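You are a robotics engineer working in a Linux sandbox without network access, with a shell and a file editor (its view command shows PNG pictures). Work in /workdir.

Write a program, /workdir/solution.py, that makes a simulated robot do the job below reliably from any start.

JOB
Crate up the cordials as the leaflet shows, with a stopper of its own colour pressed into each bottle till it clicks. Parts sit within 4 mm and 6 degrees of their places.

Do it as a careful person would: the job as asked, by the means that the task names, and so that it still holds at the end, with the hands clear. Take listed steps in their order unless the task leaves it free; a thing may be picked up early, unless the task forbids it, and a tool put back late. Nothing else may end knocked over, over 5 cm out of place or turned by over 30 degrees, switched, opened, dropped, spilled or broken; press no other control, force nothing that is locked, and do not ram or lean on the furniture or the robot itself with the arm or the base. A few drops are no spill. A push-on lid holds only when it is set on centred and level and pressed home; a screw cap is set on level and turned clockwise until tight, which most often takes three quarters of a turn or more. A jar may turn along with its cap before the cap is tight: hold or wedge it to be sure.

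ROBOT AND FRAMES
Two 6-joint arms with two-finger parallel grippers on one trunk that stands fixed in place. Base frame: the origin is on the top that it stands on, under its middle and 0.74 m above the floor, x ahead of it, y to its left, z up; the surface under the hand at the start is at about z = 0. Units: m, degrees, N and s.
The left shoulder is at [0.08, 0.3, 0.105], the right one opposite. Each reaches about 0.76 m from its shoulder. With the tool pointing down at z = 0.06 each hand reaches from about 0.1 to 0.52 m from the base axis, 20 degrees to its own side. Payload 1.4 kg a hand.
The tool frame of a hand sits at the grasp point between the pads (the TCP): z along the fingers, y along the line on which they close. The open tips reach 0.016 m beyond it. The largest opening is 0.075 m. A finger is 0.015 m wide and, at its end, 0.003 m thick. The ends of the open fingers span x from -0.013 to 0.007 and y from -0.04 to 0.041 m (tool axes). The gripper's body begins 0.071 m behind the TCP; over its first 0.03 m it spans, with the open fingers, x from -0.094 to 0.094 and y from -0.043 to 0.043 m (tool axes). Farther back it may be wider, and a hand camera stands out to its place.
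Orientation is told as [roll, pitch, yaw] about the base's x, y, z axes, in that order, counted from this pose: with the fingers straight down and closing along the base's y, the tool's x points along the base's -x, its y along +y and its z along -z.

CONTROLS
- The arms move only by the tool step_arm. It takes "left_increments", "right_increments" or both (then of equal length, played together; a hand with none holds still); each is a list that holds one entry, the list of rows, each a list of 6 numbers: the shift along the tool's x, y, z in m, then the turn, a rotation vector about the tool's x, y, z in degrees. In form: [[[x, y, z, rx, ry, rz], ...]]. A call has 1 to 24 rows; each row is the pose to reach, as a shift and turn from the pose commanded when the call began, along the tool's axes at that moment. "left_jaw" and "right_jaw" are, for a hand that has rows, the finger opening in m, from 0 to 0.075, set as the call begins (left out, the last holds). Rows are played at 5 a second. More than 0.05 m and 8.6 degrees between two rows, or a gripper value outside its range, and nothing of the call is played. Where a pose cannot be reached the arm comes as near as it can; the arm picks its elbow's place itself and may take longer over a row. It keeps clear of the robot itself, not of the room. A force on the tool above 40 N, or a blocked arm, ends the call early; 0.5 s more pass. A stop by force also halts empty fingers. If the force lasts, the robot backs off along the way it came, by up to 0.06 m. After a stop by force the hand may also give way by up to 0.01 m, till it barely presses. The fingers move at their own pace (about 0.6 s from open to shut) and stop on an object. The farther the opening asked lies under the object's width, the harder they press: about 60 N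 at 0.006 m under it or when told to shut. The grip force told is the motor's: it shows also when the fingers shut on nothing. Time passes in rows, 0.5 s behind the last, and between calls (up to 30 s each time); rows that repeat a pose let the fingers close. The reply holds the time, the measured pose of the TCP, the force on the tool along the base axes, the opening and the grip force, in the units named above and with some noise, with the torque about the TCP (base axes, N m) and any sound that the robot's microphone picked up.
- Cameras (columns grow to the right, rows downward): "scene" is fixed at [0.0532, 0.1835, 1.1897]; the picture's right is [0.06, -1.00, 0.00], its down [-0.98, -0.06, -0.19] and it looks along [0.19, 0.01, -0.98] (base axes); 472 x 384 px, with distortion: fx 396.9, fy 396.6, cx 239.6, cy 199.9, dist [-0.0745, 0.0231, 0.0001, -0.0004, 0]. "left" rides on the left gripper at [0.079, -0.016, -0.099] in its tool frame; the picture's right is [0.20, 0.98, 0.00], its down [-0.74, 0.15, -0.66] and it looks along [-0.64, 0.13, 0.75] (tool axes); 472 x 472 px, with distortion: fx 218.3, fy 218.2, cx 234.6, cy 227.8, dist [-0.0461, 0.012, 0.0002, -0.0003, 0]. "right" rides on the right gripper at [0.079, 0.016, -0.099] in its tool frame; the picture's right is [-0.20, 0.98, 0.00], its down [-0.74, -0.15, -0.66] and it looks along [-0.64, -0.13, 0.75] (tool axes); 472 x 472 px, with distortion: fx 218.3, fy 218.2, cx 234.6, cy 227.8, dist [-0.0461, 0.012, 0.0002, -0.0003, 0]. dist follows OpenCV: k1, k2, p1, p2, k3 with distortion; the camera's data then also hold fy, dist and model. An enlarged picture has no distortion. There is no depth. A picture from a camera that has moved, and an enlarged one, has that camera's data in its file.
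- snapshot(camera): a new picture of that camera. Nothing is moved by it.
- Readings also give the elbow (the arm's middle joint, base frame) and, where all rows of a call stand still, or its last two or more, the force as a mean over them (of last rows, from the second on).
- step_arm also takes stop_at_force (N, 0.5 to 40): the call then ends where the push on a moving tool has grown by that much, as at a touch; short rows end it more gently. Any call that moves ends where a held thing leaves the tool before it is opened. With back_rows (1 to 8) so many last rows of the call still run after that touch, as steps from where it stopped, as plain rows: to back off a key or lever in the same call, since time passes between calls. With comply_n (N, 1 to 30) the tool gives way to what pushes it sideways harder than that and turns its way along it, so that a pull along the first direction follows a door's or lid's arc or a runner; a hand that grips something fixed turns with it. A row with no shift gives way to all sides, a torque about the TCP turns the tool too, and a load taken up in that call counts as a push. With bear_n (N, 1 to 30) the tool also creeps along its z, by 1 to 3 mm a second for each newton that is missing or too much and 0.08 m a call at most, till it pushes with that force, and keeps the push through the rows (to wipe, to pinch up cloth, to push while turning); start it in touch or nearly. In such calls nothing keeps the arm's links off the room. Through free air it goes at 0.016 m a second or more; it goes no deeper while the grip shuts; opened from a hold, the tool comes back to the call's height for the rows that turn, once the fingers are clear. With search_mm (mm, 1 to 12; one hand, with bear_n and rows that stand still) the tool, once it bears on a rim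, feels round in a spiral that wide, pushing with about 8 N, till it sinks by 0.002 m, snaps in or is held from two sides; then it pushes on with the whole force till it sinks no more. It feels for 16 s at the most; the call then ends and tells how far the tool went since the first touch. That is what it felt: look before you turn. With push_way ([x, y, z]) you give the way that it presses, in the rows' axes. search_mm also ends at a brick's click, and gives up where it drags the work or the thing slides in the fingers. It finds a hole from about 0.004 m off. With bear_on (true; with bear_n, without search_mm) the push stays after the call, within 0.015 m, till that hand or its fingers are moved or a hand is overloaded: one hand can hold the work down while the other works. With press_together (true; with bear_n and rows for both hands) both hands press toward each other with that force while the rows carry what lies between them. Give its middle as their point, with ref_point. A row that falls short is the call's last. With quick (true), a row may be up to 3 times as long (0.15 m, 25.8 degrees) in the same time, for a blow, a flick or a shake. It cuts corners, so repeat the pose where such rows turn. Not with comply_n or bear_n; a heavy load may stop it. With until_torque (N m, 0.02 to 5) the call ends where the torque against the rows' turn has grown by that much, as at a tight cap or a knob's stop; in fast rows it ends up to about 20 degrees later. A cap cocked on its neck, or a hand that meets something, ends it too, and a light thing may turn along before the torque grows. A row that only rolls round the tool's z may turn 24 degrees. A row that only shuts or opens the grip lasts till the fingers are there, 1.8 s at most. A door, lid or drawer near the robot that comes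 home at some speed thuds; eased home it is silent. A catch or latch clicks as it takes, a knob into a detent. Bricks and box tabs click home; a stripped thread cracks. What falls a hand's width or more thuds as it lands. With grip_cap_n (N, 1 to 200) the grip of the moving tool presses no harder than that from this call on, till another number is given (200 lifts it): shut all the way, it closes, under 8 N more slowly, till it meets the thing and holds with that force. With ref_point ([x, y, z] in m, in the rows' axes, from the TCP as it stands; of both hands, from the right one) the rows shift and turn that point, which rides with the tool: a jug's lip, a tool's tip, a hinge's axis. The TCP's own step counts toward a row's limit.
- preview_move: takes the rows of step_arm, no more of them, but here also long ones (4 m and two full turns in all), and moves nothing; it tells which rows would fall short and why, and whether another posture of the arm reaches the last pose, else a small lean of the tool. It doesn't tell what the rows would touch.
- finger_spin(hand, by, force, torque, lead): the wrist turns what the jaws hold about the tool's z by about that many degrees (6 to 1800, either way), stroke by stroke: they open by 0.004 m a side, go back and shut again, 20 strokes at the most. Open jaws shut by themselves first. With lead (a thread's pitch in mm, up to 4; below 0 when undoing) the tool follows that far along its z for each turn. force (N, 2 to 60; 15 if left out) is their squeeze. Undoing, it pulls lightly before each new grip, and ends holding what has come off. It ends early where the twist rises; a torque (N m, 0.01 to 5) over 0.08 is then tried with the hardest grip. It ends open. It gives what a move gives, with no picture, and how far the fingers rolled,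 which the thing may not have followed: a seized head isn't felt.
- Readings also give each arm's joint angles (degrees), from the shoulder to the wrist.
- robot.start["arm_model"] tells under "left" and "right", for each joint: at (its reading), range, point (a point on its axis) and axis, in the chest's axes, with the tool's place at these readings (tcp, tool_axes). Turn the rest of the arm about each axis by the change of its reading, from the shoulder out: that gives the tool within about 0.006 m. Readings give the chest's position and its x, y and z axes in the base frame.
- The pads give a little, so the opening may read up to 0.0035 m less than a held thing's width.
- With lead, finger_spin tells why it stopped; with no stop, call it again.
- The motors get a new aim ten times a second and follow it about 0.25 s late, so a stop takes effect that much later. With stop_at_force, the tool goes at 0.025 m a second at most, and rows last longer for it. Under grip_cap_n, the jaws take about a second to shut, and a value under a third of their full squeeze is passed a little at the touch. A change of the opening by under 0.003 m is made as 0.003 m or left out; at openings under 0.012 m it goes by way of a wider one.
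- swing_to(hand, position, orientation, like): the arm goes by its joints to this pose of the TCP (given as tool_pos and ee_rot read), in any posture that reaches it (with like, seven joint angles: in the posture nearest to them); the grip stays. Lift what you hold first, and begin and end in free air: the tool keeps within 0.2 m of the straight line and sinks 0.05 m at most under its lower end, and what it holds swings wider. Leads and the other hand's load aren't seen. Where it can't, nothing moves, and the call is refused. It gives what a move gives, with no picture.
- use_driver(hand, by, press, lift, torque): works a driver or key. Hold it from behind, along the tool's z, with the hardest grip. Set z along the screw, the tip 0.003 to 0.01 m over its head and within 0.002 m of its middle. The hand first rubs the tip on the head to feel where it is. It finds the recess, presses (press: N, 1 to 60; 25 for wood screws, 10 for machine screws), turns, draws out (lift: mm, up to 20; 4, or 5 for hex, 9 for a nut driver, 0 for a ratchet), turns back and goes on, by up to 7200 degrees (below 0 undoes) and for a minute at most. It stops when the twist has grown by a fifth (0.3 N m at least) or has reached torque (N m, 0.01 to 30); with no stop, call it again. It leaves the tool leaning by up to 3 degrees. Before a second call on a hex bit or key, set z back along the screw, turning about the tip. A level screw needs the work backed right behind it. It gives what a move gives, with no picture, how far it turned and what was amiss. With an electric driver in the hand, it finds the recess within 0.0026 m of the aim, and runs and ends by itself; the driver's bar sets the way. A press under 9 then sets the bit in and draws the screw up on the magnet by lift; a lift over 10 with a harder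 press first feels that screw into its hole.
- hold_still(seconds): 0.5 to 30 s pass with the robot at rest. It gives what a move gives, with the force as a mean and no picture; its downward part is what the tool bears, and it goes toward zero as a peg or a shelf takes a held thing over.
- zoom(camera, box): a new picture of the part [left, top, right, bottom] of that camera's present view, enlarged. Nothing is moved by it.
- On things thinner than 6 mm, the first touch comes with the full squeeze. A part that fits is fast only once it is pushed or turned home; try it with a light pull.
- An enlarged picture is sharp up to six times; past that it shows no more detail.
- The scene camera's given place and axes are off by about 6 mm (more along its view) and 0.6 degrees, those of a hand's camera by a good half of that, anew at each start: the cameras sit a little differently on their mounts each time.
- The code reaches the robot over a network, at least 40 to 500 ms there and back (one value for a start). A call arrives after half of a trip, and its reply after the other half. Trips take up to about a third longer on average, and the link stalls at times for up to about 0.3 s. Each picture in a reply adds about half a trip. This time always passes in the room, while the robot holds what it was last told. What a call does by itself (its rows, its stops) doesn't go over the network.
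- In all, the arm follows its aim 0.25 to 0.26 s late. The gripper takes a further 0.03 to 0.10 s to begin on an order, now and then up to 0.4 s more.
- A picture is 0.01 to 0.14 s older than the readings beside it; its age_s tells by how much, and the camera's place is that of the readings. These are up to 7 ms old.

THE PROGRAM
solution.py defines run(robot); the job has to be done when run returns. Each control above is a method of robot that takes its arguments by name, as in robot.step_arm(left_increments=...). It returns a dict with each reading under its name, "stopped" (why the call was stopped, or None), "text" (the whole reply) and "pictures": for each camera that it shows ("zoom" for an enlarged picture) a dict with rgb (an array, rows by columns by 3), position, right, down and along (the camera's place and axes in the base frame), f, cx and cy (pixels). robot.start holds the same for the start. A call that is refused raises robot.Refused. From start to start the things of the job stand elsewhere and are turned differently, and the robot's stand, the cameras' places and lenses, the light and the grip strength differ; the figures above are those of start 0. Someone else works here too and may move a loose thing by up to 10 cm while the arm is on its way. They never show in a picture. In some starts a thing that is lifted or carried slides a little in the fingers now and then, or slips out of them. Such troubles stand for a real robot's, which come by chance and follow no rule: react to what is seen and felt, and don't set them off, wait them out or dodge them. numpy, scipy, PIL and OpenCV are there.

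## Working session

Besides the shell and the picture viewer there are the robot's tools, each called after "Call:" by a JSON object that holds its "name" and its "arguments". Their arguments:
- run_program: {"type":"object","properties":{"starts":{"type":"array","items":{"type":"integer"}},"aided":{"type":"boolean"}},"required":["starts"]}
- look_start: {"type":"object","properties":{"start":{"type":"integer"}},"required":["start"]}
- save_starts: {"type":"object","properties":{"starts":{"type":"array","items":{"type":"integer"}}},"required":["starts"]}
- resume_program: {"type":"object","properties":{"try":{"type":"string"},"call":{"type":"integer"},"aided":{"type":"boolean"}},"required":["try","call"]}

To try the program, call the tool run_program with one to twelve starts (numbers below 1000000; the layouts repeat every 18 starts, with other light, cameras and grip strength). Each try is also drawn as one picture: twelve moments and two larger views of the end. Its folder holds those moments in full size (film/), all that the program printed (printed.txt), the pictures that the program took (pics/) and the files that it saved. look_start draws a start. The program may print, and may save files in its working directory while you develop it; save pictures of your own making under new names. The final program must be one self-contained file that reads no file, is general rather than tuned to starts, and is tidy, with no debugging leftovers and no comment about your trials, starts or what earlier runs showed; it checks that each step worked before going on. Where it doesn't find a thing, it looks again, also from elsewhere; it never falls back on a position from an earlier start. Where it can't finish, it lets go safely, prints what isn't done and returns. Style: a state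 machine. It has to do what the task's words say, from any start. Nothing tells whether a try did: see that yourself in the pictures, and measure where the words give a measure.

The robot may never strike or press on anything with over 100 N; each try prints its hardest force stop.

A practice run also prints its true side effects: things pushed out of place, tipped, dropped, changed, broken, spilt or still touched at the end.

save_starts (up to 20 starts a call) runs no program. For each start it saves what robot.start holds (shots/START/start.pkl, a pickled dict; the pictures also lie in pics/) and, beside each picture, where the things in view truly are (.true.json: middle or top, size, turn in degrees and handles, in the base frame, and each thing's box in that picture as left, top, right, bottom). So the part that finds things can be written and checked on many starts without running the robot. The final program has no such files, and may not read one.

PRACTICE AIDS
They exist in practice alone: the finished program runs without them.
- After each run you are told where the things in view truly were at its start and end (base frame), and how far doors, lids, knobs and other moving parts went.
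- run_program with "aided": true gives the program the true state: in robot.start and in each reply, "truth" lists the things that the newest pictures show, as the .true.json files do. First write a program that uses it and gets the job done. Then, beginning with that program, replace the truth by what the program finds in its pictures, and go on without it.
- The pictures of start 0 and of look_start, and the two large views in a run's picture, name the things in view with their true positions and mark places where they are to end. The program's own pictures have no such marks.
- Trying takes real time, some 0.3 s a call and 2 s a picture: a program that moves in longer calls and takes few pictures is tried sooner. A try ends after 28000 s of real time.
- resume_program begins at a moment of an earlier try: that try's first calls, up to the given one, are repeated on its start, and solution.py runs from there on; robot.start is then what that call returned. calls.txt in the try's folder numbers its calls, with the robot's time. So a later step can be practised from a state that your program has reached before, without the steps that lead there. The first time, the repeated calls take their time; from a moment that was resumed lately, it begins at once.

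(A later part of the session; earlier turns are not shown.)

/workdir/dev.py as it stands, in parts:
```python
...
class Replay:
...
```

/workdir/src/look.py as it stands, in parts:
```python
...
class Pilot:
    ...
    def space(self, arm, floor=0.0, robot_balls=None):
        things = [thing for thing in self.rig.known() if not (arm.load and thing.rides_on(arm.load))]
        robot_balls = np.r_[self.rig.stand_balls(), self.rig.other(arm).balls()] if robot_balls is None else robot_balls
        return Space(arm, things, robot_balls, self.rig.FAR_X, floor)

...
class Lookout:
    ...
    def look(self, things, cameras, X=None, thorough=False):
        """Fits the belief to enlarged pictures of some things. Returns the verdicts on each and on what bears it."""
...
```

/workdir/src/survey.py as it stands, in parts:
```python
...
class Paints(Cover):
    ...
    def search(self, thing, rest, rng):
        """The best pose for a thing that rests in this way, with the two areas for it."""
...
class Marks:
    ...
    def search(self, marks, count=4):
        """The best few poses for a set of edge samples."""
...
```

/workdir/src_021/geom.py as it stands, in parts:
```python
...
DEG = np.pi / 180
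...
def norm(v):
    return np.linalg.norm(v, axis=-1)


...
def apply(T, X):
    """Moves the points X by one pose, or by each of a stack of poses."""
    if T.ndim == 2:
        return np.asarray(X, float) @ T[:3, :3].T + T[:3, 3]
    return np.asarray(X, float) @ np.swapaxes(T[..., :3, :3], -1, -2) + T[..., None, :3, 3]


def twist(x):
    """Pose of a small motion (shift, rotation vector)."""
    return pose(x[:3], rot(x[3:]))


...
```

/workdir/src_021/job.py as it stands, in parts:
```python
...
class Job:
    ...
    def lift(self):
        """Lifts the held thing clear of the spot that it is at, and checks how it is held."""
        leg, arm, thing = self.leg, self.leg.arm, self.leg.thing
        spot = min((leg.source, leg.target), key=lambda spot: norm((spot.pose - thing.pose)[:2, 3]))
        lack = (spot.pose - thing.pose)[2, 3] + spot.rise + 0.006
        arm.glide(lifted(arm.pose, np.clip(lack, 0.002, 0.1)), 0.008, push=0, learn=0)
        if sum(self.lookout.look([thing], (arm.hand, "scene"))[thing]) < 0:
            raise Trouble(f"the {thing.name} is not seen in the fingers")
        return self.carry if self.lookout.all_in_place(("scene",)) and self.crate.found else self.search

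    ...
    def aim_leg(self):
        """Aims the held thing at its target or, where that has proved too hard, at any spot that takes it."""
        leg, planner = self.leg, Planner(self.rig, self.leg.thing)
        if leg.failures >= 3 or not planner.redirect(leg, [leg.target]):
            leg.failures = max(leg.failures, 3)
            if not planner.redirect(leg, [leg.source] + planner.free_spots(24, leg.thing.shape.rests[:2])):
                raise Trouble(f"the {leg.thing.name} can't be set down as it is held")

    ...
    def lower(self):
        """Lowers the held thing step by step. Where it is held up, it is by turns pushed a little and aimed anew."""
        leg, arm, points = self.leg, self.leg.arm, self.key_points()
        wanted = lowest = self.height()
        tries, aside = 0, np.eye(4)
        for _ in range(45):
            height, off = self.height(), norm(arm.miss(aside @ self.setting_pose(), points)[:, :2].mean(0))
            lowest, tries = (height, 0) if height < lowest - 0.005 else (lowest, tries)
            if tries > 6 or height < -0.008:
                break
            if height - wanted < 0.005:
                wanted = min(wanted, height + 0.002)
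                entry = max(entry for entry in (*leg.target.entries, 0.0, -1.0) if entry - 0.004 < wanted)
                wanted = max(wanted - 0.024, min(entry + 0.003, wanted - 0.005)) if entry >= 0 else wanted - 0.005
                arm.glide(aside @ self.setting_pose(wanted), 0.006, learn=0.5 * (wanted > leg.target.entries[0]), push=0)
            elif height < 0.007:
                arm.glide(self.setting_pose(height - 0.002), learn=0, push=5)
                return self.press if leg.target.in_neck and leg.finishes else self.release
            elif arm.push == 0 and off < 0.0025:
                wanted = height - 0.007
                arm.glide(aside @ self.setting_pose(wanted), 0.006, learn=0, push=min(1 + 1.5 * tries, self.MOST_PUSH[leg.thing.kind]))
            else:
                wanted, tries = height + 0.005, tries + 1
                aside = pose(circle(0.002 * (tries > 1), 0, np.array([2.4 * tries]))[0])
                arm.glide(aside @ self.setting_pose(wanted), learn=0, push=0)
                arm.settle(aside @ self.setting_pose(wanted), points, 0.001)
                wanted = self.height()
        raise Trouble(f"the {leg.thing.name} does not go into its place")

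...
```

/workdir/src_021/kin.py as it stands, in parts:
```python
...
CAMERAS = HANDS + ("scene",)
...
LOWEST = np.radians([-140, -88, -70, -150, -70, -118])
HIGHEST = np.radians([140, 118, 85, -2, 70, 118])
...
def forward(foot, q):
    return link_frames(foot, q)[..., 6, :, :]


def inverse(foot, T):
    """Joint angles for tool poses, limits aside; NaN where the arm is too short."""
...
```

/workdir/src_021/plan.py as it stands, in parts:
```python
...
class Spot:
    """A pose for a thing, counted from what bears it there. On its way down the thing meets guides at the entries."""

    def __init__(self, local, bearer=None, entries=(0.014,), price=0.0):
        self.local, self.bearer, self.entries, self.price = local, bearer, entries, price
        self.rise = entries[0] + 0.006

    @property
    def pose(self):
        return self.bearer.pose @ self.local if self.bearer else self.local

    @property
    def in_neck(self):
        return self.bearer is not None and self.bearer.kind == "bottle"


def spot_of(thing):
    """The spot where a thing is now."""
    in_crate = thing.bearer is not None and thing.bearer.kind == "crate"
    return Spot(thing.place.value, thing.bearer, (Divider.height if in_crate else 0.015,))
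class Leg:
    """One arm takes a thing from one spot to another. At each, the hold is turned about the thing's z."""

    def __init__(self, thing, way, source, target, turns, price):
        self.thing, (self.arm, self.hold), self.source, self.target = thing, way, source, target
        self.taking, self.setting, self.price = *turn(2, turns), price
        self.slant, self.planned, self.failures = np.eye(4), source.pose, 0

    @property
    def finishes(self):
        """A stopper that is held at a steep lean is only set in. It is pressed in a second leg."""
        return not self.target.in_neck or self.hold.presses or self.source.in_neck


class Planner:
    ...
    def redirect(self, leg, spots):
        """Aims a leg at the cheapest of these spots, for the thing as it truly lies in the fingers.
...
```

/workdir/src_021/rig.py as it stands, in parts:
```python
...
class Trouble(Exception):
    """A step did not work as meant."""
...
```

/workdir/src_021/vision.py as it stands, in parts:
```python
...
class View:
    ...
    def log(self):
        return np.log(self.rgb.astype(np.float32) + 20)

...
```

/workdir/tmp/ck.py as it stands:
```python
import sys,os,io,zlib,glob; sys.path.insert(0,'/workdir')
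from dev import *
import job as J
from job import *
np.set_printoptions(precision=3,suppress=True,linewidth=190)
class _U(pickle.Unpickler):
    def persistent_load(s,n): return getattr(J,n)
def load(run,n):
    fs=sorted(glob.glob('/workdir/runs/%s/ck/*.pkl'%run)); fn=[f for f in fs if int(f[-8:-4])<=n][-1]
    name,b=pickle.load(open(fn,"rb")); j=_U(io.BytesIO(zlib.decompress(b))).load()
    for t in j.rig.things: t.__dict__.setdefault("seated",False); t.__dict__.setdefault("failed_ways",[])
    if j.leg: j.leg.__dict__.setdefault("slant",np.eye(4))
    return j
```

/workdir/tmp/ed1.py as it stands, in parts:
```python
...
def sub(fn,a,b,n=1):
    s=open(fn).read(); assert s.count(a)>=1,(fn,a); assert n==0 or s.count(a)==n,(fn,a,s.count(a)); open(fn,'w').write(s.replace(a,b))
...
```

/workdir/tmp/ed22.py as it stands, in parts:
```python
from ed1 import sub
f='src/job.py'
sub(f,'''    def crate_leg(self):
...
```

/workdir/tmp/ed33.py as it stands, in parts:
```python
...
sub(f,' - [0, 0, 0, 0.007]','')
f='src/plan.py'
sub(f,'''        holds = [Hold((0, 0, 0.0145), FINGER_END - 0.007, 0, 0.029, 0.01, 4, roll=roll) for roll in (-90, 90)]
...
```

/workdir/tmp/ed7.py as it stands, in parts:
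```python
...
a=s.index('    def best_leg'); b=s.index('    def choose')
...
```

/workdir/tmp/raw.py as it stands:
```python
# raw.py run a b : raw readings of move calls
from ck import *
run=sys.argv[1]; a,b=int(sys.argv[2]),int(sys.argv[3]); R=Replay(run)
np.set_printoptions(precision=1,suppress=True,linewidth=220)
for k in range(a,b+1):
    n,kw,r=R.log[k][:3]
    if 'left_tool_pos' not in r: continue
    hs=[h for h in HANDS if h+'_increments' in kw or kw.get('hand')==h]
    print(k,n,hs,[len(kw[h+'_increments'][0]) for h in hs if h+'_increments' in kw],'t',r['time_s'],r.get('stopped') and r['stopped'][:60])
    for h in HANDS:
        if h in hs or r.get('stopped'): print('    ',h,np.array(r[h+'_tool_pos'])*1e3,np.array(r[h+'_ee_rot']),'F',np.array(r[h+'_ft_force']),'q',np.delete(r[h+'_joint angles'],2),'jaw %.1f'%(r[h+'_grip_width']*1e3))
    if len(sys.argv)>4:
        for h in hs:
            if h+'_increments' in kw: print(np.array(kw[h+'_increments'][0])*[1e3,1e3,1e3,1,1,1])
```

```bash
cd /workdir; cat > tmp/ed31.py <<'EOF'
from ed1 import sub
f='src/job.py'
sub(f,'''        if sum(self.lookout.look([thing], (arm.hand, "scene"))[thing]) < 0:
            raise Trouble(f"the {thing.name} is not seen in the fingers")
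        return self.carry''','''        verdicts = self.lookout.look([thing], CAMERAS if leg.failures else (arm.hand, "scene"))[thing]
        if sum(verdicts) < 0 and not leg.retreats:
            raise Trouble(f"the {thing.name} is not seen in the fingers")
        if thing.kind == "bottle" and spot is leg.source and leg.slide > 0.008:
            print(f"The {thing.name} has slid in the fingers and is taken anew.")
            leg.target, leg.setting, leg.slant = leg.source, leg.taking, np.eye(4)
            return self.lower
        return self.carry''')
sub(f,'''        if leg.failures >= 3 or not planner.redirect(leg, [leg.target]):
            leg.failures = max(leg.failures, 3)
''','''        if leg.retreats or not planner.redirect(leg, [leg.target]):
            leg.failures = max(leg.failures, leg.MOST_FAILURES)
''')
sub(f,'''            elif height < 0.007:
''','''            elif height < (0.03 if leg.retreats and not leg.target.bearer else 0.007):
''')
f='src/plan.py'
sub(f,'''the hold is turned about the thing's z."""

    def __init__(self, thing, way''','''the hold is turned about the thing's z."""
    MOST_FAILURES = 3

    def __init__(self, thing, way''')
sub(f,'''    @property
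    def finishes(self):''','''    @property
    def retreats(self):
        """Whether the leg has failed so often that the thing is only to be set down somewhere."""
        return self.failures >= self.MOST_FAILURES

    @property
    def slide(self):
        """How far the held thing has moved between the pads."""
        return norm(apply(self.hold.tool @ self.thing.place.value, self.hold.point) - self.hold.point)

    @property
    def finishes(self):''')
EOF
./py tmp/ed31.py; ./lg 021_start58 58 96 | grep -v "fit scene 0\|fit right 0\|fit left 0\|THING" | head -50; ./py tmp/raw.py 021_start58 86 90 | cut -c1-900
```

```text
 59 CHOOSE
 59 zero [ 0.1 0.7 -0.4 4.5 -0.2 -0.9] mount [ 0.8 4. 10.5 -0.2 -0.1 -0.2] sd [0.8 0.5 1. ]
 59 zero [-0.1 0.7 -0.7 -6.2 0.9 -2. ] mount [-1.6 1.9 -7.3 -0. -0. -0.1] sd [0.8 0.3 0.7]
 59 APPROACH crate [ 393.7 -123.8 36.8] right lean 10 [ 0. 61. 74.] price 0.1 to [ 393.7 -123.8 -0.2]
 60 go left [-15. 18. -30. -8. -28. -49.] miss [-1.7 -2.8 0.9]
 61 go right [ 35. 18. -29. -10. 5. 22.] miss [-7.1 -1.4 -2. ]
 64 go right [ 35. 24. -10. -23. 5. 22.] miss [ 2.5 -0.3 0.9]
 64 REACH
 66 fit right crate n230 s0.81 err[-2.7 -5.7 -0.2] tilt 0.1/0
 66 fit scene crate n128 s0.81 err[-2.3 -6.1 -0.2] tilt 0.1/0
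 67 glide r miss [ 0.4 -0. -2.1] push 0.0 F [3. 4. 1.] jaw 28.1 tilt 0.3
 68 glide r miss [-0.1 -1. 0. ] push 0.0 F [-1. 0. 2.] jaw 28.1 tilt 0.3
 69 fit right crate n184 s0.74 err[-2.7 -6.2 -0.2] tilt 0.1/0
 70 glide r miss [ 0.2 -1.2 0.3] push 0.0 F [-1. -0. -0.] jaw 28.1 tilt 0.3
 71 glide r miss [ 0.3 -0. 0.2] push 0.0 F [-3. -2. -1.] jaw 28.1 tilt 0.1
 71 GRASP
 72 DRAW
 73 glide r miss [ 0.5 1.8 -0.6] h -0.6 push 0.0 F [2. 3. 1.] jaw 7.8 tilt 0.9
 75 fit right crate n138 s0.77 err[-2.2 -5.1 -1.3] tilt 0.9/0 miss [ 2.6 0.5 -1.1]
 75 fit scene crate n117 s0.84 err[-1.2 -5.6 -1.1] tilt 0.8/0 miss [ 3.6 0.1 -0.9]
 76 glide r miss [ 3.7 0.3 -0.8] h -0.8 push 0.0 F [ 1. 1. -3.] jaw 7.8 tilt 0.8
 78 fit right crate n133 s0.82 err[-1.6 -6.4 -1.1] tilt 0.9/0 miss [ 4.2 -1. -0.9]
 78 fit scene crate n115 s0.88 err[-1.6 -5.9 -0.8] tilt 0.8/0 miss [ 4.2 -0.2 -0.6]
 78 RELEASE
 79 glide r miss [-0.2 0.4 -0. ] h -0.8 push 0.0 F [ 1. 2. -0.] jaw 7.8 tilt 0.2
 81 glide r miss [-2.6 -1.3 -0. ] push 0.0 F [-1. 1. -2.] jaw 27.8 tilt 0.7
 81 VERIFY
 84 fit right crate n232 s0.82 err[-2.3 -5.2 0. ] tilt 0.0/0
 84 fit left crate n189 s0.76 err[-2. -5.2 -0.1] tilt 0.1/0
 84 fit scene crate n123 s0.84 err[-2.1 -5.1 -0.1] tilt 0.1/0
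 84 CHOOSE
 84 APPROACH long divider [494.7 114.4 54.6] left lean 52 [ 0. 0. 80.] price 3.1 to [ 396.9 -124.1 7.9]
 86 go right [ 59. -36. 21. -15. -44. -73.] miss [1.6 1.2 0.1]
 88 TROUBLE the left arm has not arrived
 88 RECOVER
 89 CHOOSE
 89 APPROACH long divider [494.7 114.4 54.6] left lean 52 [ 0. 0. 80.] price 4.6 to [ 396.9 -124.1 7.9]
 90 go left [-11. 39. -52. -0. -50. -72.] miss [ 12.7 -2.7 -11.9]
 93 go left [-11. 32. -17. -27. -50. -72.] miss [-0.5 0.3 -0.6]
 93 REACH
 95 fit left long divider n180 s0.82 err[-1.4 -4.6 0.2] tilt 0.1/0
 95 fit scene long divider n101 s0.83 err[-1.5 -5.2 0. ] tilt 0.1/0
 96 glide l miss [-0.7 -0.4 3.4] push 0.0 F [1. 1. 2.] jaw 22.2 tilt 0.2
86 step_arm ['right'] [23] t 170.3 None
     right [ 221.5 -203.9  236.9] [ 17.7 -48.3 -30.7] F [2.6 0.2 2.3] q [ 58.9 -36.5 110.7  79.8 135.2  70.7] jaw 74.7
87 step_arm ['left'] [11] t 173.1 None
     left [513.8 111.1 234.2] [  16.3  -53.2 -101.5] F [-8.1 -2.1 -5.6] q [ 10.6  37.9  37.7  79.4  39.3 -70.8] jaw 22.2
88 swing_to ['left'] [] t 173.9 None
     left [516.5 110.3 237.6] [  18.2  -53.1 -103.1] F [-7.6 -0.5 -5.2] q [ 10.7  38.   37.   78.9  39.4 -70.8] jaw 22.2
89 step_arm ['left'] [5] t 175.4 None
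     left [516.5 110.3 237.8] [  18.2  -53.1 -103.1] F [-5.4 -0.8 -5. ] q [ 10.7  38.   37.   78.9  39.4 -70.8] jaw 22.2
90 step_arm ['left'] [5] t 178.3 None
     left [508.1 112.4 216.2] [  9.8 -53.3 -96.3] F [ 4.9 -1.3  1.4] q [ 10.5  38.3  40.5  80.1  39.2 -70.7] jaw 22.2
```

```bash
cd /workdir; cat src/kin.py; cat src/space.py
```

```text
from geom import *

# ---------------------------------------------------------------- arm kinematics
# Joint angles are counted about the axes below, from the posture with the upper arm upright and the fingers down.

HANDS = ("left", "right")
CAMERAS = HANDS + ("scene",)
SIDE = {"left": 1, "right": -1}
OTHER = {"left": "right", "right": "left"}
JOINT_AXES = (2, 1, 1, 1, 0, 2)
JOINT_PLACES = np.array([[0, 0, 0], [0.02, 0, 0.105], [0, 0, 0.264], [0.245, 0, 0.06], [0, 0, -0.074], [0, 0, 0]])
WRIST_TO_TOOL = pose([-0.0439, 0, -0.1663], TOOL_DOWN)
PAD_MIDDLE, FINGER_END, FINGER_SIDES = -0.003, 0.016, np.array([-0.013, 0.007])
READING_ZERO = np.array([0, 0, 90, 90, 90, 0])
READING_SIGN = {"left": np.array([-1, 1, 1, 1, 1, 1]), "right": np.array([1, 1, 1, 1, -1, -1])}
LOWEST = np.radians([-140, -88, -70, -150, -70, -118])
HIGHEST = np.radians([140, 118, 85, -2, 70, 118])
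LINK_MASSES = ((1, 1.3, (0, 0, 0.13)), (2, 1.0, (0.12, 0, 0.03)), (3, 0.4, (0.04, 0, -0.074)), (5, 1.0, (0, 0, -0.065)))


def link_frames(foot, q):
    """Frames of the six links and of the tool, for one posture or a stack of them."""
    T, frames = foot, []
    for k, axis in enumerate(JOINT_AXES):
        link = turn(axis, q[..., k])
        link[..., :3, 3] = JOINT_PLACES[k]
        T = T @ link
        frames.append(T)
    return np.stack(frames + [T @ WRIST_TO_TOOL], -3)


def forward(foot, q):
    return link_frames(foot, q)[..., 6, :, :]


def inverse(foot, T):
    """Joint angles for tool poses, limits aside; NaN where the arm is too short."""
    W = inv(foot) @ T @ inv(WRIST_TO_TOOL)
    swivel = np.arctan2(W[..., 1, 3], W[..., 0, 3])
    W = turn(2, -swivel) @ W
    pitch = np.arctan2(W[..., 0, 2], W[..., 2, 2])
    drop, upper = -JOINT_PLACES[4, 2], JOINT_PLACES[2, 2]
    fore, crook = norm(JOINT_PLACES[3]), np.arctan2(JOINT_PLACES[3, 0], JOINT_PLACES[3, 2])
    x = W[..., 0, 3] + drop * np.sin(pitch) - JOINT_PLACES[1, 0]
    z = W[..., 2, 3] + drop * np.cos(pitch) - JOINT_PLACES[1, 2]
    cosine = (x * x + z * z - upper ** 2 - fore ** 2) / (2 * upper * fore)
    bend = np.arccos(np.where(np.abs(cosine) < 0.99, cosine, np.nan))
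    shoulder = np.arctan2(x, z) - np.arctan2(fore * np.sin(bend), upper + fore * np.cos(bend))
    elbow = bend - crook
    return np.stack([swivel, shoulder, elbow, wrap(pitch - shoulder - elbow + 1.5) - 1.5,
                     -np.arcsin(np.clip(W[..., 1, 2], -1, 1)), np.arctan2(W[..., 1, 0], W[..., 1, 1])], -1)


def joint_twists(frames):
    """Motion in the base frame (shift at the origin, turn) for each joint, as six columns."""
    axes = np.array([frames[k, :3, axis] for k, axis in enumerate(JOINT_AXES)])
    return np.r_[np.cross(frames[:6, :3, 3], axes).T, axes.T]


def joint_torques(frames, point, force):
    """Torque on each joint from a force at a point."""
    return joint_twists(frames).T @ np.r_[force, np.cross(point, force)]


def weight_torques(frames):
    torques = np.zeros(6)
    for link, mass, middle in LINK_MASSES:
        torques[:link + 1] += joint_torques(frames, apply(frames[link], middle), -9.81 * mass * UP)[:link + 1]
    return torques


def ball_chain(a, b, radius, gap=1.2):
    a, b = np.array(a, float), np.array(b, float)
    return [(*p, radius) for p in np.linspace(a, b, int(np.ceil(norm(b - a) / radius / gap)) + 1)]


# The robot's body as balls (x, y, z, radius): for each link, for the hand in the tool's frame, for one shut finger.
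LINK_BALLS = [np.array(balls) for balls in (
    ball_chain((0, 0, 0.04), (0.015, 0, 0.1), 0.052),
    ball_chain((0, 0, 0.04), (0, 0, 0.21), 0.042) + [(0, 0, 0.264, 0.056)],
    [(0.045, 0, 0.045, 0.056)] + ball_chain((0.09, 0, 0.06), (0.21, 0, 0.06), 0.036),
    [(0, 0, 0, 0.045), (0.05, 0, -0.025, 0.038), (0.062, 0, -0.074, 0.042)])]
PALM_BALLS = np.array(
    ball_chain((-0.044, 0, -0.1), (-0.044, 0, -0.175), 0.035) + [(-0.088, 0, -0.093, 0.022)]
    + [ball for y in (-0.031, -0.01, 0.01, 0.031) for ball in ball_chain((-0.08, y, -0.07), (-0.007, y, -0.07), 0.015)])
CAMERA_BALLS = np.array(ball_chain((-0.005, 0, -0.124), (0.065, -0.014, -0.114), 0.009, 1.6) + [(0.087, -0.018, -0.108, 0.02)])
FINGER_BALLS = np.array([ball for z, r, x0, x1 in (
    (0.013, 0.003, -0.012, 0.006), (0.007, 0.0035, -0.016, 0.006), (0, 0.0045, -0.022, 0.007),
    (-0.008, 0.0055, -0.029, 0.008), (-0.018, 0.007, -0.039, 0.009), (-0.03, 0.0095, -0.058, 0.011),
    (-0.047, 0.014, -0.096, 0.013), (-0.058, 0.016, -0.096, 0.014)) for ball in ball_chain((x0 + r, r, z), (x1 - r, r, z), r, 1.4)])
POLE_BALLS = np.array([(0, 0, 0.02, 0.055), (-0.11, 0, 0.66, 0.07)] + ball_chain((0, 0, 0.07), (-0.17, 0, 0.58), 0.03, 1.5))
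FOOT_BALLS = np.array([(-0.005, y, 0.02, 0.045) for y in (-0.065, 0.065)])


def finger_balls(jaw):
    finger = FINGER_BALLS + [0, jaw / 2, 0, 0]
    return np.r_[finger, finger * [1, -1, 1, 1]]


def hand_balls(hand, jaw):
    return np.r_[PALM_BALLS, CAMERA_BALLS * [1, SIDE[hand], 1, 1], finger_balls(jaw)]


def moved_balls(T, balls):
    centres = apply(T, balls[:, :3])
    return np.concatenate([centres, np.broadcast_to(balls[:, 3:], centres.shape[:-1] + (1,))], -1)


def arm_balls(frames, on_tool):
    """Balls of the links and of what rides on the tool, for the frames of one posture or of a stack."""
    parts = [moved_balls(frames[..., k, :, :], balls) for k, balls in enumerate(LINK_BALLS)]
    return np.concatenate(parts + [moved_balls(frames[..., 6, :, :], on_tool)], -2)
from vision import *

# ---------------------------------------------------------------- free space and routes

LEVERS = np.array([0.55, 0.55, 0.45, 0.27, 0.22, 0.16])
LINK_COUNT = sum(len(balls) for balls in LINK_BALLS)
FIXED_COUNT = len(LINK_BALLS[0]) + 1
BASE_COUNT = len(LINK_BALLS[0]) + len(LINK_BALLS[1])


def travel(change):
    """Roughly how far the hand goes for a change of the joint angles."""
    return norm(change * LEVERS)


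def ball_gaps(a, b):
    """Least gap of each of the balls a to any of the balls b."""
    squares = (a[..., :3] ** 2).sum(-1)[..., None] + (b[..., :3] ** 2).sum(-1)[..., None, :]
    squares = squares - 2 * a[..., :3] @ np.swapaxes(b[..., :3], -1, -2)
    return (np.sqrt(np.maximum(squares, 0)) - b[..., None, :, 3]).min(-1) - a[..., 3]


class Space:
    """Where one arm can go among the things and the rest of the robot. Postures are true joint angles."""
    NEAR, LINK_SLACK, ROBOT_SLACK, WRIST_AHEAD = 0.03, 0.005, 0.01, 0.06
    LOW_MARGINS = np.radians([1.5, 1.5, 12, 1.5, 1.5, 1.5])  # a nearly straight elbow can't be steered

    def __init__(self, arm, things, robot_balls, far_x, floor=0.0):
        self.foot, self.robot_balls, self.far_x, self.floor = arm.foot.value, robot_balls, far_x, floor
        error = arm.joints - arm.reading
        self.low, self.high = LOWEST + error + self.LOW_MARGINS, HIGHEST + error - 1.5 * DEG
        self.obstacles = [(t.shape, t.pose) for t in things]

    def solve(self, T):
        q = inverse(self.foot, T)
        return np.where(((q >= self.low) & (q <= self.high)).all(-1)[..., None], q, np.nan)

    def slack(self, q):
        """Angle left to the nearest joint limit."""
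        return np.minimum(q - self.low, self.high - q).min(-1)

    def clearance(self, Q, on_tool):
        """Least distance to anything for each posture, up to NEAR."""
        if len(Q) > 400:
            return np.concatenate([self.clearance(Q[k:k + 400], on_tool) for k in range(0, len(Q), 400)])
        frames = link_frames(self.foot, Q)
        balls = arm_balls(frames, on_tool)
        balls[:, :LINK_COUNT, 3] += self.LINK_SLACK
        wrist_ahead = ((frames[:, 4, :3, 3] - frames[:, 0, :3, 3]) * frames[:, 0, :3, 0]).sum(1)
        least = np.minimum(wrist_ahead - self.WRIST_AHEAD, self.NEAR)
        moving = balls[:, BASE_COUNT:]
        least = np.minimum(least, (moving[..., 2] - moving[..., 3]).min(1) - self.floor)
        least = np.minimum(least, self.far_x - (moving[..., 0] + moving[..., 3]).max(1))
        bulky = balls[:, np.r_[np.ones(LINK_COUNT, bool), (on_tool[:, 3] > 0.008) | (np.arange(len(on_tool)) % 4 == 0)]]
        to_robot = ball_gaps(bulky[:, LINK_COUNT:], balls[:, :BASE_COUNT]).min(1)
        balls, bulky = balls[:, FIXED_COUNT:], bulky[:, FIXED_COUNT:]
        lowest, highest = bulky[..., :3].min((0, 1)) - 0.16, bulky[..., :3].max((0, 1)) + 0.16
        near = ((self.robot_balls[:, :3] > lowest) & (self.robot_balls[:, :3] < highest)).all(1)
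        if near.any():
            to_robot = np.minimum(to_robot, ball_gaps(bulky, self.robot_balls[near]).min(1) - self.ROBOT_SLACK)
        least = np.minimum(least, np.maximum(to_robot, to_robot / 4 + 0.003))  # the slack may be used up at need
        owner, flat = np.repeat(np.arange(len(Q)), balls.shape[1]), balls.reshape(-1, 4)
        low = flat[:, 2] - flat[:, 3] < Leaflet.height + self.NEAR
        owner, (x, y, z, radius) = owner[low], flat[low].T.copy()
        for shape, T in self.obstacles:
            mx, my, mz = apply(T, UP * shape.height / 2)
            near = np.flatnonzero((x - mx) ** 2 + (y - my) ** 2 + (z - mz) ** 2 < (radius + shape.radius + self.NEAR) ** 2)
            if len(near):
                local = apply(inv(T), np.c_[x[near], y[near], z[near]])
                np.minimum.at(least, owner[near], shape.distance(local) - radius[near])
        return least


class Router:
    """Finds a route between two postures (RRT-connect). It may be as tight near its ends as the ends are."""

    def __init__(self, space, on_tool, rng, upright, margin):
        self.space, self.on_tool, self.rng, self.upright, self.margin = space, on_tool, rng, upright, margin

    def free(self, Q):
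        tool = forward(self.space.foot, Q)
        needed = np.full(len(Q), self.margin)
        for place, room in self.ends:
            needed = np.minimum(needed, room - 0.001 + 0.2 * np.maximum(norm(tool[:, :3, 3] - place) - 0.005, 0))
        free = self.space.clearance(Q, self.on_tool) >= needed
        return free if self.upright is None else free & (tool[:, 2, :3] @ self.upright > np.cos(20 * DEG))

    def advance(self, a, b):
        """The farthest free posture on the line from a to b, and whether that is b."""
        Q = np.linspace(a, b, int(travel(b - a) / 0.012) + 2)[1:]
        free = self.free(Q)
        if free.all():
            return b, True
        return (Q[free.argmin() - 2] if free.argmin() > 1 else None), False

    def waypoints(self, start, goal):
        """Free postures at random, with the tool turned much as it is at either end."""
        n, ends = 500, forward(self.space.foot, np.array([start, goal]))
        T = ends[self.rng.integers(2, size=n)]
        places = ends[0, :3, 3] + self.rng.random((n, 1)) * (ends[1, :3, 3] - ends[0, :3, 3])
        places = np.where(self.rng.random((n, 1)) < 0.5, places, T[:, :3, 3])
        places += self.rng.normal(size=(n, 3)) * self.rng.uniform(0.01, 0.14, (n, 1)) + UP * 0.04
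        T = pose(places) @ turn(2, self.rng.normal(size=n) * 0.5) @ pose(R=T[:, :3, :3])
        Q = self.space.solve(T @ turn(1, self.rng.normal(size=n) * (0.35 if self.upright is None else 0.12)))
        Q = Q[~np.isnan(Q[:, 0])]
        return Q[self.free(Q)] if len(Q) else Q

    def route(self, start, goal, effort):
        ends = np.array([start, goal])
        self.ends = list(zip(forward(self.space.foot, ends)[:, :3, 3], self.space.clearance(ends, self.on_tool)))
        if self.advance(start, goal)[1]:
            return ends
        trees, pool = ([[start]], [[goal]]), []
        for attempt in range(effort):
            pool = pool or list(self.waypoints(start, goal)[:60]) or [(start + goal) / 2]
            near = self.grow(trees[attempt % 2], pool.pop())
            far = self.grow(trees[1 - attempt % 2], near[-1]) if near else None
            if far and np.array_equal(far[-1], near[-1]):
                path = near + far[-2::-1]
                return self.shorten(path[::-1] if attempt % 2 else path)
        return None

    def grow(self, tree, target):
        """A tree is a list of branches, each from the root on. Returns the new branch toward the target."""
        branch = tree[travel(np.array([b[-1] for b in tree]) - target).argmin()]
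        reached = self.advance(branch[-1], target)[0]
        if reached is None:
            return None
        tree.append(branch + [reached])
        return tree[-1]

    def shorten(self, path):
        for _ in range(25):
            if len(path) < 3:
                break
            i, j = np.sort(self.rng.choice(len(path) - 1, 2, replace=False))
            a, b = (path[k] + max(0, min(1, self.rng.uniform(-0.3, 1.3))) * (path[k + 1] - path[k]) for k in (i, j))
            if self.advance(a, b)[1]:
                path = path[:i + 1] + [a, b] + path[j + 1:]
                path = [q for k, q in enumerate(path) if k == 0 or travel(q - path[k - 1]) > 1e-9]
```

```bash
cd /workdir; cat > tmp/t31.py <<'EOF'
from ck import *
R=Replay('021_start58')
for n in (84,88,89):
    j=load('021_start58',n); a=j.rig.arms['left']
    print(n,'aim',a.aim/DEG,'reading',a.reading/DEG,'joints',a.joints/DEG)
j=load('021_start58',84); a=j.rig.arms['left']
T0=forward(a.nominal_foot,a.aim)
rows=np.array(R.log[87][1]['left_increments'][0])
for r in rows[-3:]:
    T=T0@twist(np.r_[r[:3],r[3:]*DEG]); print(inverse(a.nominal_foot,T)/DEG, T[:3,3])
for n in (87,88,89,90):
    r=R.log[n][2]; print(n,R.log[n][0], r['left_joint angles'], r['left_tool_pos']); 
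print(R.log[87][2]['text'][:900])
print(R.log[88][1]); print(R.log[88][2]['text'][:500])
j=load('021_start58',89); a=j.rig.arms['left']
T0=forward(a.nominal_foot,a.aim)
rows=np.array(R.log[90][1]['left_increments'][0])
for r in rows[-3:]:
    T=T0@twist(np.r_[r[:3],r[3:]*DEG]); print(inverse(a.nominal_foot,T)/DEG, T[:3,3])
print(R.start['arm_model']['left'])
EOF
./py tmp/t31.py
```

```text
84 aim [-14.849  17.605 -30.84  -12.469 -28.118 -48.624] reading [-14.782  17.211 -30.457 -12.918 -28.654 -48.569] joints [-14.791  18.149 -30.094  -8.238 -28.495 -49.301]
88 aim [-10.596  37.75  -51.951 -10.831 -50.613 -70.716] reading [-10.645  37.828 -52.601 -11.333 -50.566 -70.804] joints [-10.691  38.851 -52.255  -6.629 -50.149 -71.45 ]
89 aim [-10.596  37.75  -51.951 -10.831 -50.613 -70.716] reading [-10.645  37.88  -52.743 -11.244 -50.566 -70.804] joints [-10.691  38.903 -52.397  -6.577 -50.149 -71.45 ]
[-10.525  37.744 -51.823  -5.296 -50.571 -70.406] [0.495 0.115 0.227]
[-10.392  38.392 -52.492  -5.061 -51.27  -71.105] [0.496 0.115 0.226]
[-10.392  38.392 -52.492  -5.061 -51.27  -71.105] [0.496 0.115 0.226]
87 step_arm [10.6, 37.9, 0.0, 37.7, 79.4, 39.3, -70.8] [0.5138, 0.1111, 0.2342]
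88 swing_to [10.7, 38.0, 0.0, 37.0, 78.9, 39.4, -70.8] [0.5165, 0.1103, 0.2376]
89 step_arm [10.7, 38.0, 0.0, 37.0, 78.9, 39.4, -70.8] [0.5165, 0.1103, 0.2378]
90 step_arm [10.5, 38.3, 0.0, 40.5, 80.1, 39.2, -70.7] [0.5081, 0.1124, 0.2162]
time_s: 173.1
left_tool_pos: [0.5138, 0.1111, 0.2342]
left_ee_rot: [16.3, -53.2, -101.5]
left_ft_force: [-8.1, -2.1, -5.6]
left_wrist_torque: [-0.04, -0.56, 0.09]
left_grip_width: 0.0222
left_grasp_force: 0.1
left_joint angles: [10.6, 37.9, 0.0, 37.7, 79.4, 39.3, -70.8]
left_elbow: [0.2391, 0.266, 0.3128]
right_tool_pos: [0.2213, -0.2041, 0.2366]
right_ee_rot: [17.7, -48.3, -30.7]
right_ft_force: [1.8, 0.1, 2.5]
right_wrist_torque: [0.04, 0.04, 0.07]
right_grip_width: 0.0747
right_grasp_force: 0.1
right_joint angles: [59.0, -36.6, 0.0, 110.8, 79.9, 135.2, 70.8]
right_elbow: [-0.0109, -0.418, 0.3169]
left joints allow a turn about the tool's z of: [40.0, -10.0]
chest position: [-0.0001, -0.0, 0.105]
chest axes: [[1.0, 0.0, 0.0], [0.0, 1.0, 0.0], [0.0, 0.0, 1.0]]
{'hand': 'left', 'position': [0.5138, 0.11109999999999998, 0.23420000000000005], 'orientation': [16.299999999999972, -53.199999999999996, -101.49999999999997], 'like': [10.595615009082843, 37.74986648194947, 0.0, 38.04882175819763, 79.16862720924635, 39.386738452726846, -70.71599727547816]}
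time_s: 173.9
left_tool_pos: [0.5165, 0.1103, 0.2376]
left_ee_rot: [18.2, -53.1, -103.1]
left_ft_force: [-7.6, -0.5, -5.2]
left_wrist_torque: [-0.02, -0.13, 0.0]
left_grip_width: 0.0222
left_grasp_force: 0.0
left_joint angles: [10.7, 38.0, 0.0, 37.0, 78.9, 39.4, -70.8]
left_elbow: [0.2391, 0.266, 0.3128]
right_tool_pos: [0.2213, -0.2041, 0.2366]
right_ee_rot: [17.7, -48.3, -30.7]
right_ft_force: [2.6, 0.4, 1.6]
right_wrist_torque: [0.02, 0.05, 0.03]
right_grip_width: 0.0747
right_grasp_force: 0.
[-10.374  38.746 -51.982  -5.558 -51.222 -71.208] [0.498 0.114 0.222]
[-10.355  38.776 -51.944  -4.79  -51.265 -71.235] [0.496 0.115 0.22 ]
[-10.355  38.776 -51.944  -4.79  -51.265 -71.235] [0.496 0.115 0.22 ]
{'at': [0.5, 24.73, 0.0, 78.53, 76.99, 89.55, 0.57], 'range': [[-148.0, 173.0], [-88.0, 118.0], [0.0, 0.0], [2.0, 175.0], [-88.0, 88.0], [2.0, 178.0], [-118.0, 118.0]], 'point': [[0.06, 0.3, -0.0409], [0.08, 0.2998, 0.0], [0.08, 0.2998, 0.0], [0.1904, 0.2988, 0.2398], [0.4426, 0.2967, 0.2421], [0.4818, 0.2963, 0.1679], [0.4422, 0.2964, 0.1328]], 'axis': [[0.0, 0.0, -1.0], [0.0087, 1.0, 0.0], [0.0, 0.0, 0.0], [0.0087, 1.0, 0.0], [0.0087, 1.0, 0.0], [1.0, -0.0087, -0.0042], [0.0043, 0.0079, 1.0]], 'slides': [False, False, False, False, False, False, False], 'tcp': [0.3976, 0.2953, 0.002], 'tool_axes': [[-1.0, -0.0012, 0.0043], [-0.0012, 1.0, -0.0079], [-0.0043, -0.0079, -1.0]]}
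```

```bash
cd /workdir; cat > tmp/t32.py <<'EOF'
import glob,re,numpy as np
np.set_printoptions(precision=1,suppress=True,linewidth=200)
for fn in sorted(glob.glob('runs/01[5-9]_*/log.txt')+glob.glob('runs/02*/log.txt')):
    zs=[]
    for l in open(fn):
        if ' zero [' in l: zs.append(np.array(re.search(r'zero \[(.*?)\]',l).group(1).split(),float))
        m=re.search(r' go (\w+) \[(.*?)\] miss \[(.*?)\]',l)
        if m:
            q=np.array(m.group(2).split(),float); miss=np.array(m.group(3).split(),float)
            if q[3]>-7.5 and len(zs)==2: print(fn[5:17],l[:5],m.group(1),q,miss,'z4',zs[m.group(1)=='right'][3])
EOF
./py tmp/t32.py | tail -50
```

```text
019_start57/   61  left [-13.   2. -10.  -5.  28.  96.] [ 0.3 -3.9 -0.1] z4 -0.5
019_start57/  108  left [-11.  -8.   1.  -5.  36.  95.] [ 2.4 -0.8  1.3] z4 -0.5
019_start57/  156  left [ -7. -19.   8.  -4.  28.  89.] [ 0.5 -0.5  0. ] z4 -0.5
019_start57/  696  left [ -69.   -1.   -9.   -4.   -3. -103.] [ 2.8  0.3 -0.4] z4 -0.5
021_start55/   90  left [ 31.  12. -21.  -1. -35. -97.] [ 1.8 -2.5 -2.7] z4 2.7
021_start55/  188  left [  37.   -1.   -9.   -1.  -34. -105.] [ 0.1 -0.6 -1.7] z4 2.7
021_start55/  191  left [  38.   12.    3.   -5.  -34. -105.] [-1.5 -1.2  0.2] z4 2.7
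021_start55/  247  left [  35.  -11.    2.   -1.  -27. -101.] [-0.6  0.2 -0.4] z4 2.7
021_start56/   75  left [ 10.  19. -28.  -3. -35. -77.] [ 0.6 -0.8 -0.9] z4 0.7
021_start56/  124  left [ 18.  -5.   1.  -3. -43. -86.] [-0.2  0.9  0.8] z4 0.7
021_start56/  174  left [  26.    3.   -4.   -3.  -59. -100.] [ 1.8  0.9 -0.3] z4 0.7
021_start56/  376  right [ 29. -10.  -0.  -4.   2.   5.] [1.3 0.9 0.6] z4 -0.3
021_start56/  416  right [ 42. -21.   6.  -3.  -8.  49.] [ 0.5 -0.8 -0.6] z4 -0.3
021_start58/   90  left [-11.  39. -52.  -0. -50. -72.] [ 12.7  -2.7 -11.9] z4 4.5
021_start58/  155  left [-13.  26. -38.   1. -35. -72.] [10.6 -4.3 -3.1] z4 4.5
021_start59/   63  left [-17.  26. -40.  -3.   0.   2.] [-0.9 -2.3  0. ] z4 1.3
021_start59/   84  left [  6.  26. -40.  -3.  18.  61.] [-0.8 -1.6  0.5] z4 1.3
021_start59/  140  left [-20.  34. -43.  -2. -35. -70.] [0.4 1.3 1.3] z4 1.3
021_start59/  182  left [ 11.  22. -34.  -3.  23.  54.] [ 1.7 -1.  -1.6] z4 1.3
021_start59/  199  left [-26.  21. -24.  -7. -26. -65.] [-0.   2.2  2.4] z4 1.3
021_start59/  530  right [ -0.  27. -43.  -3.   0.   0.] [1.3 1.7 1.2] z4 4.4
021_start59/  675  left [-16.  19. -23.  -6. -23. 115.] [1.2 2.2 4. ] z4 1.3
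021_start59/  748  left [-45. -21.   8.  -2.   3.  47.] [ 1.1  1.4 -0.4] z4 1.3
021_start61/   95  left [ 29.  29. -43.  -6.  28.  78.] [ 0.6 -0.5 -1.5] z4 -0.3
021_start61/  145  left [ 27.  19. -28.  -5.  28.  80.] [-0.2 -1.9  0.8] z4 -0.3
021_start61/  196  left [ 21.   5. -13.  -4.  20.  87.] [-0.5 -0.4 -2.3] z4 -0.3
021_start61/  206  left [11.  4. -9. -5. 35. 99.] [ 0.8  0.4 -1.1] z4 -0.3
021_start61/  651  left [-82. -27.  15.  -4.  40.  66.] [ 0.2  1.2 -0. ] z4 -0.3
021_start61/  733  left [ 19. -40.  21.  -4.  -4.  21.] [ 0.4 -0.1 -0.2] z4 -0.3
021_start61/  902  left [-40.  -2.  -9.  -4.  28.  44.] [1.5 1.4 0.2] z4 -0.3
021_start64/   64  left [  3.  24. -37.  -0. -19. -71.] [4.4 0.9 2.3] z4 3.7
021_start64/  117  left [ 13.  11. -18.  -1. -36. -81.] [-4.4 -1.  -3.3] z4 3.7
021_start64/  175  left [  8.   2. -10.  -0. -27. -75.] [-2.2 -1.4 -1.1] z4 3.7
021_start64/  532  right [ 19.  10. -17.  -3.  36.  79.] [-3.   0.8 -1.7] z4 0.5
021_start64/  616  left [-46. -41.  22.   0.  26.  97.] [-0.  -0.2  1.6] z4 3.7
021_start67/   66  right [ 17.  24. -39.  -1.   3.  16.] [-0.2  4.1  0.5] z4 2.4
021_start67/  199  left [ -9.  16. -25.  -5. -26. -64.] [ 0.7 -1.7  0.4] z4 -1.7
021_start67/  542  right [ 57.  25. -40.  -2. -22. -54.] [ 2.2 -2.3  0.1] z4 2.4
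021_start67/  583  right [ 69.  11. -22.  -2. -16. -56.] [ 0.8 -0.5 -1. ] z4 2.4
021_start67/  622  right [ 53. -19.   5.  -1. -12. -41.] [ 2.4  0.2 -2.2] z4 2.4
021_start68/   63  left [ -1.  17. -28.   1. -28. -86.] [ 6.  -1.8 -4.1] z4 3.9
021_start68/  108  left [  5.   5. -14.   1. -28. -93.] [ 2.1 -0.9 -2.5] z4 3.9
021_start68/  152  left [ -0.  -5.  -5.   1. -19. -87.] [-0.6 -1.9 -0.6] z4 3.9
021_start68/  168  left [-41.  25. -32.  -7.  13.  40.] [ 2.1 -0.3  2.5] z4 3.9
021_start68/  730  left [-32. -28.  11.  -1.  22.  48.] [ 0.1 -1.5  0.8] z4 3.9
021_start69/   64  left [-20.   7. -18.  -2. -20. -72.] [-0.9  0.5 -2.6] z4 2.4
021_start69/   79  left [-50.  40. -52.  -5. -11. -30.] [ 2.7 -1.6  2.3] z4 2.4
021_start69/  489  left [-21.  29. -44.  -1. -36. -75.] [3.  0.5 0.4] z4 2.4
021_start71/  336  right [ 50. -44.  20.  -7. -16. -24.] [ 0.5 -0.5  1.1] z4 0.6
021_start71/  610  right [ 36.  15. -21.  -6. -42. -71.] [ 1.2 -1.3 -1.9] z4 0.6
```

```bash
cd /workdir; cat > tmp/ed32.py <<'EOF'
from ed1 import sub
sub('src/space.py','''        error = arm.joints - arm.reading
        self.low, self.high = LOWEST + error + self.LOW_MARGINS, HIGHEST + error - 1.5 * DEG
''','''        error = np.abs(arm.joints - arm.reading)  # the limits hold both for the readings and for the true angles
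        self.low, self.high = LOWEST + error + self.LOW_MARGINS, HIGHEST - error - 1.5 * DEG
''')
EOF
./py tmp/ed32.py; ./lg 021_start58 608 660 | grep -v "fit scene 0\|fit right 0\|fit left 0\|THING" | cut -c1-170 | head -70
```

```text
 609 glide r miss [0.1 1. 0.6] push 0.0 F [-5. -2. -4.] jaw 52.2 tilt 0.1
 609 VERIFY
 611 fit right stopper n53 s0.84 err[-0.8 -3.7 -0.7] tilt 0.8/0
 611 fit left stopper n52 s0.82 err[-1.6 -4.7 -0.2] tilt 0.5/0
 611 CHOOSE
 611 APPROACH apple stopper [ 144.5 -240.7 14.6] left lean 52 [ 0. 0. 27.7] price 2.3 to [ 426.8 -133.9 158.3]
 613 go right [-68. 32. -38. -41. 33. 46.] miss [-0.3 0.4 4.4]
 615 go left [-78. 28. 6. -84. -18. -13.] miss [ 3.8 1. -0.7]
 618 go left [-78. 28. 6. -84. -18. -13.] miss [ 0. 1.7 -0.1]
 618 REACH
 620 fit left stopper n73 s0.77 err[-1.5 -6.1 -0.4] tilt 0.0/0
 620 fit scene stopper n29 s0.76 err[-1.5 -6.1 -0.4] tilt 0.0/0
 621 glide l miss [-0. -0.5 -0.9] push 0.0 F [-1. 4. -0.] jaw 51.8 tilt 0.4
 622 TEXT left hand out of reach, approached as far as the arm can: row 4 (row 4: the arm would meet the robot's body; short by 0.006 m and 0.0 degrees)
 623 TROUBLE the left arm was stopped
 623 RECOVER
 625 CHOOSE
 625 APPROACH apple stopper [ 144.5 -242.1 14.6] left lean 52 [ 0. 0. 27.7] price 3.6 to [ 426.9 -133.7 158.3]
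 626 go left [-83. 25. -26. -50. 2. 3.] miss [ 3.1 0.8 -3.8]
 629 TEXT left hand out of reach, approached as far as the arm can: row 10 (row 10: the arm would meet the other arm; short by 0.009 m and 0.0 degrees)
 630 TROUBLE the left arm was stopped
 630 RECOVER
 632 CHOOSE
 632 APPROACH apple stopper [ 144.5 -242.1 14.6] right lean 28 [ 0. 0. 26.4] price 4.2 to [ 427. -133.6 158.3]
 633 go left [-24. 20. -52. -8. -24. -15.] miss [-0.4 -0.5 2.5]
 635 go right [ 40. -49. 26. -9. -16. -38.] miss [0.6 0.5 2.7]
 638 TEXT right hand out of reach, approached as far as the arm can: row 10 (row 10: the arm would meet the robot's body; short by 0.004 m and 0.0 degrees)
 639 TROUBLE the right arm was stopped
 639 RECOVER
 641 CHOOSE
 641 APPROACH apple stopper [ 144.5 -242.1 14.6] right lean 0 [ 0. 0. 22.5] price 4.1 to [ 325.7 -342. 0. ]
 642 go left [-67. -16. 8. -38. -17. -60.] miss [ 0.9 1. -1.4]
 643 go right [ 19. -43. 28. -9. 1. -29.] miss [-2.9 -1.3 3.7]
 646 go right [ 20. -23. 47. -23. 1. -30.] miss [ 0.3 -1.1 -1.3]
 646 REACH
 647 fit right stopper n66 s0.66 err[-1.8 -4.7 -0.4] tilt 0.0/0
 648 glide r miss [-0.4 -1.1 -1. ] push 0.0 F [ 1. -1. -3.] jaw 52.2 tilt 0.1
 649 glide r miss [-0.8 -0.1 0.1] push 0.0 F [-1. -1. 2.] jaw 52.2 tilt 0.3
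 650 fit right stopper n68 s0.75 err[-1.9 -4.9 -0.4] tilt 0.0/0
 651 glide r miss [-1. 0.1 -0.6] push 0.0 F [-2. -0. 0.] jaw 52.2 tilt 0.2
 652 glide r miss [-1. -0.2 -0.9] push 0.0 F [-0. 0. -1.] jaw 52.2 tilt 0.3
 653 glide r miss [ 0.2 0. -0. ] push 0.0 F [ 0. -1. -2.] jaw 52.2 tilt 0.1
 653 GRASP
 654 LIFT
 655 glide r miss [ 0.9 0.2 -0.3] h 26.8 push 0.0 F [-1. -0. -3.] jaw 28.9 tilt 0.6
 656 fit right stopper n56 s0.77 err[-1.9 -5.5 0.2] tilt 0.8/1 miss [-180.4 101.5 25.7]
 657 CARRY
 659 go right [ -7. 17. 11. -27. 1. -0.] miss [-0. 0.4 0.2]
 659 ALIGN
```

```bash
cd /workdir; ./lg 021_start64 478 506 | grep -v "fit scene 0\|fit right 0\|fit left 0\|THING" | cut -c1-170 | head -50; ./py tmp/raw.py 021_start64 486 494 | cut -c1-200
```

```text
 478 fit left bottle n77 s0.75 err[-1.2 15.2 -0.5] tilt 0.1/0
 479 glide l miss [-2.1 -0.2 -4.8] push 0.0 F [ 0. -2. -1.] jaw 55.6 tilt 0.7
 480 glide l miss [-1. -0.7 -0.9] push 0.0 F [-5. 6. -3.] jaw 55.6 tilt 0.2
 481 glide l miss [-0.5 0.3 1.6] push 0.0 F [ 1. -1. 3.] jaw 55.6 tilt 0.3
 482 fit left bottle n87 s0.74 err[-1.7 15.5 -0.5] tilt 0.1/0
 483 glide l miss [0.5 1. 2.7] push 0.0 F [-2. 2. 1.] jaw 55.6 tilt 0.3
 484 glide l miss [0.6 0.9 2.4] push 0.0 F [0. 0. 1.] jaw 55.6 tilt 0.3
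 485 glide l miss [0.5 1. 1.3] push 0.0 F [-4. 4. -1.] jaw 55.6 tilt 0.3
 486 glide l miss [0.9 0.2 0.9] push 0.0 F [ 1. -0. 2.] jaw 55.6 tilt 0.2
 486 GRASP
 487 LIFT
 488 STOPPED stopped in row 13 (left hand): the arm was blocked; the commanded pose is now the measured one
 489 TROUBLE the left arm was stopped
 489 RECOVER
 489 LIFT
 490 glide l miss [-0.4 -0.3 -1. ] h 18.2 push 0.0 F [-6. 7. -5.] jaw 26.2 tilt 0.1
 491 fit left bottle n96 s0.73 err[-2.3 15. -0. ] tilt 5.2/5 miss [ 245.3 -235.6 20. ]
 492 CARRY
 493 STOPPED stopped in row 24 (left hand): the arm was blocked; the commanded pose is now the measured one
 494 TROUBLE the left arm was stopped
 494 RECOVER
 494 LIFT
 495 glide l miss [-1.6 0.5 -1.6] h 80.1 push 0.0 F [-2. 1. -4.] jaw 26.2 tilt 0.4
 496 TRUTH NEW leaflet [656. 292. 133.] -88.0 0
 497 fit left bottle n91 s0.71 err[-5.3 14.7 0.6] tilt 3.2/3 miss [217.6 -82.7 80.4]
 497 fit scene bottle n53 s0.73 err[-5. 14.1 0.8] tilt 2.9/3 miss [218.1 -83.8 80.5]
 498 CARRY
 501 go left [-54. -34. 41. -85. 27. 7.] miss [ 0.1 -0.9 0.1]
 501 ALIGN
 505 fit right bottle n76 s0.59 err[-5.8 9.9 0.2] tilt 0.4/1 | crate n89 s0.70 err[-4.8 11. -0.1] tilt 0.2/0 miss [ -1.6 0.1 103.8]
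 505 fit scene bottle n54 s0.51 err[-6.5 9.4 0. ] tilt 0.2/1 | crate n87 s0.74 err[-5.5 10.8 -0.1] tilt 0.2/0 miss [ -1.7 -0.6 103.7]
 506 glide l miss [ 0. -0.2 0. ] h 92.0 push 0.0 F [ 0. -3. -1.] jaw 26.2 tilt 0.3
486 step_arm ['left'] [3] t 828.1 None
     left [ 564.  -194.8  176.4] [-48.5 -81.5  14.6] F [ 1.3 -0.2  1.7] q [ 47.   50.3  60.3 -14.9 102.7   7.6] jaw 55.6
487 step_arm ['left'] [5] t 829.9 None
     left [ 563.2 -195.4  175.2] [-48.7 -81.6  14.6] F [ 1.2 -1.2  1.2] q [ 47.   50.3  60.6 -15.2 102.6   7.6] jaw 26.2
488 step_arm ['left'] [13] t 833.6 stopped in row 13 (left hand): the arm was blocked; the comm
     left [ 561.  -190.5  179.5] [-27.4 -78.4  -6.3] F [ 1.6 -0.2 -1.3] q [ 46.9  50.1  55.7  -5.2 102.4   7.7] jaw 26.2
     right [ 169.9 -134.8  241.4] [ -8.5 -39.2  70.9] F [-0.1  0.2  0.3] q [ 59.3 -36.1 107.5  68.7  91.2  -8.9] jaw 74.9
489 swing_to ['left'] [] t 834.4 None
     left [ 561.1 -189.9  180.5] [-27.5 -78.5  -6.2] F [-1.1  1.4 -3.7] q [ 46.8  50.   55.7  -5.2 102.4   7.7] jaw 26.2
490 step_arm ['left'] [12] t 837.4 None
     left [ 561.1 -189.   204.9] [-28.1 -78.5  -5.6] F [-5.5  7.1 -5.2] q [ 46.7  49.8  50.5   0.1 102.4   7.7] jaw 26.2
493 step_arm ['left'] [24] t 844.6 stopped in row 24 (left hand): the arm was blocked; the comm
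     left [534.7 -29.8 260.1] [-21.  -81.1 -29.3] F [-0.5  0.2 -1.3] q [28.8 18.6 88.9 -8.5 68.5 -0.1] jaw 26.2
     right [ 169.9 -134.8  241.4] [ -8.6 -39.2  70.9] F [ 0.3 -0.1  0.2] q [ 59.4 -36.1 107.5  68.7  91.2  -8.9] jaw 74.9
494 swing_to ['left'] [] t 845.4 None
     left [534.3 -30.8 260.1] [-20.9 -81.  -29.5] F [-1.9  0.5 -4.8] q [28.9 18.6 88.8 -8.3 68.5 -0.1] jaw 26.2
```

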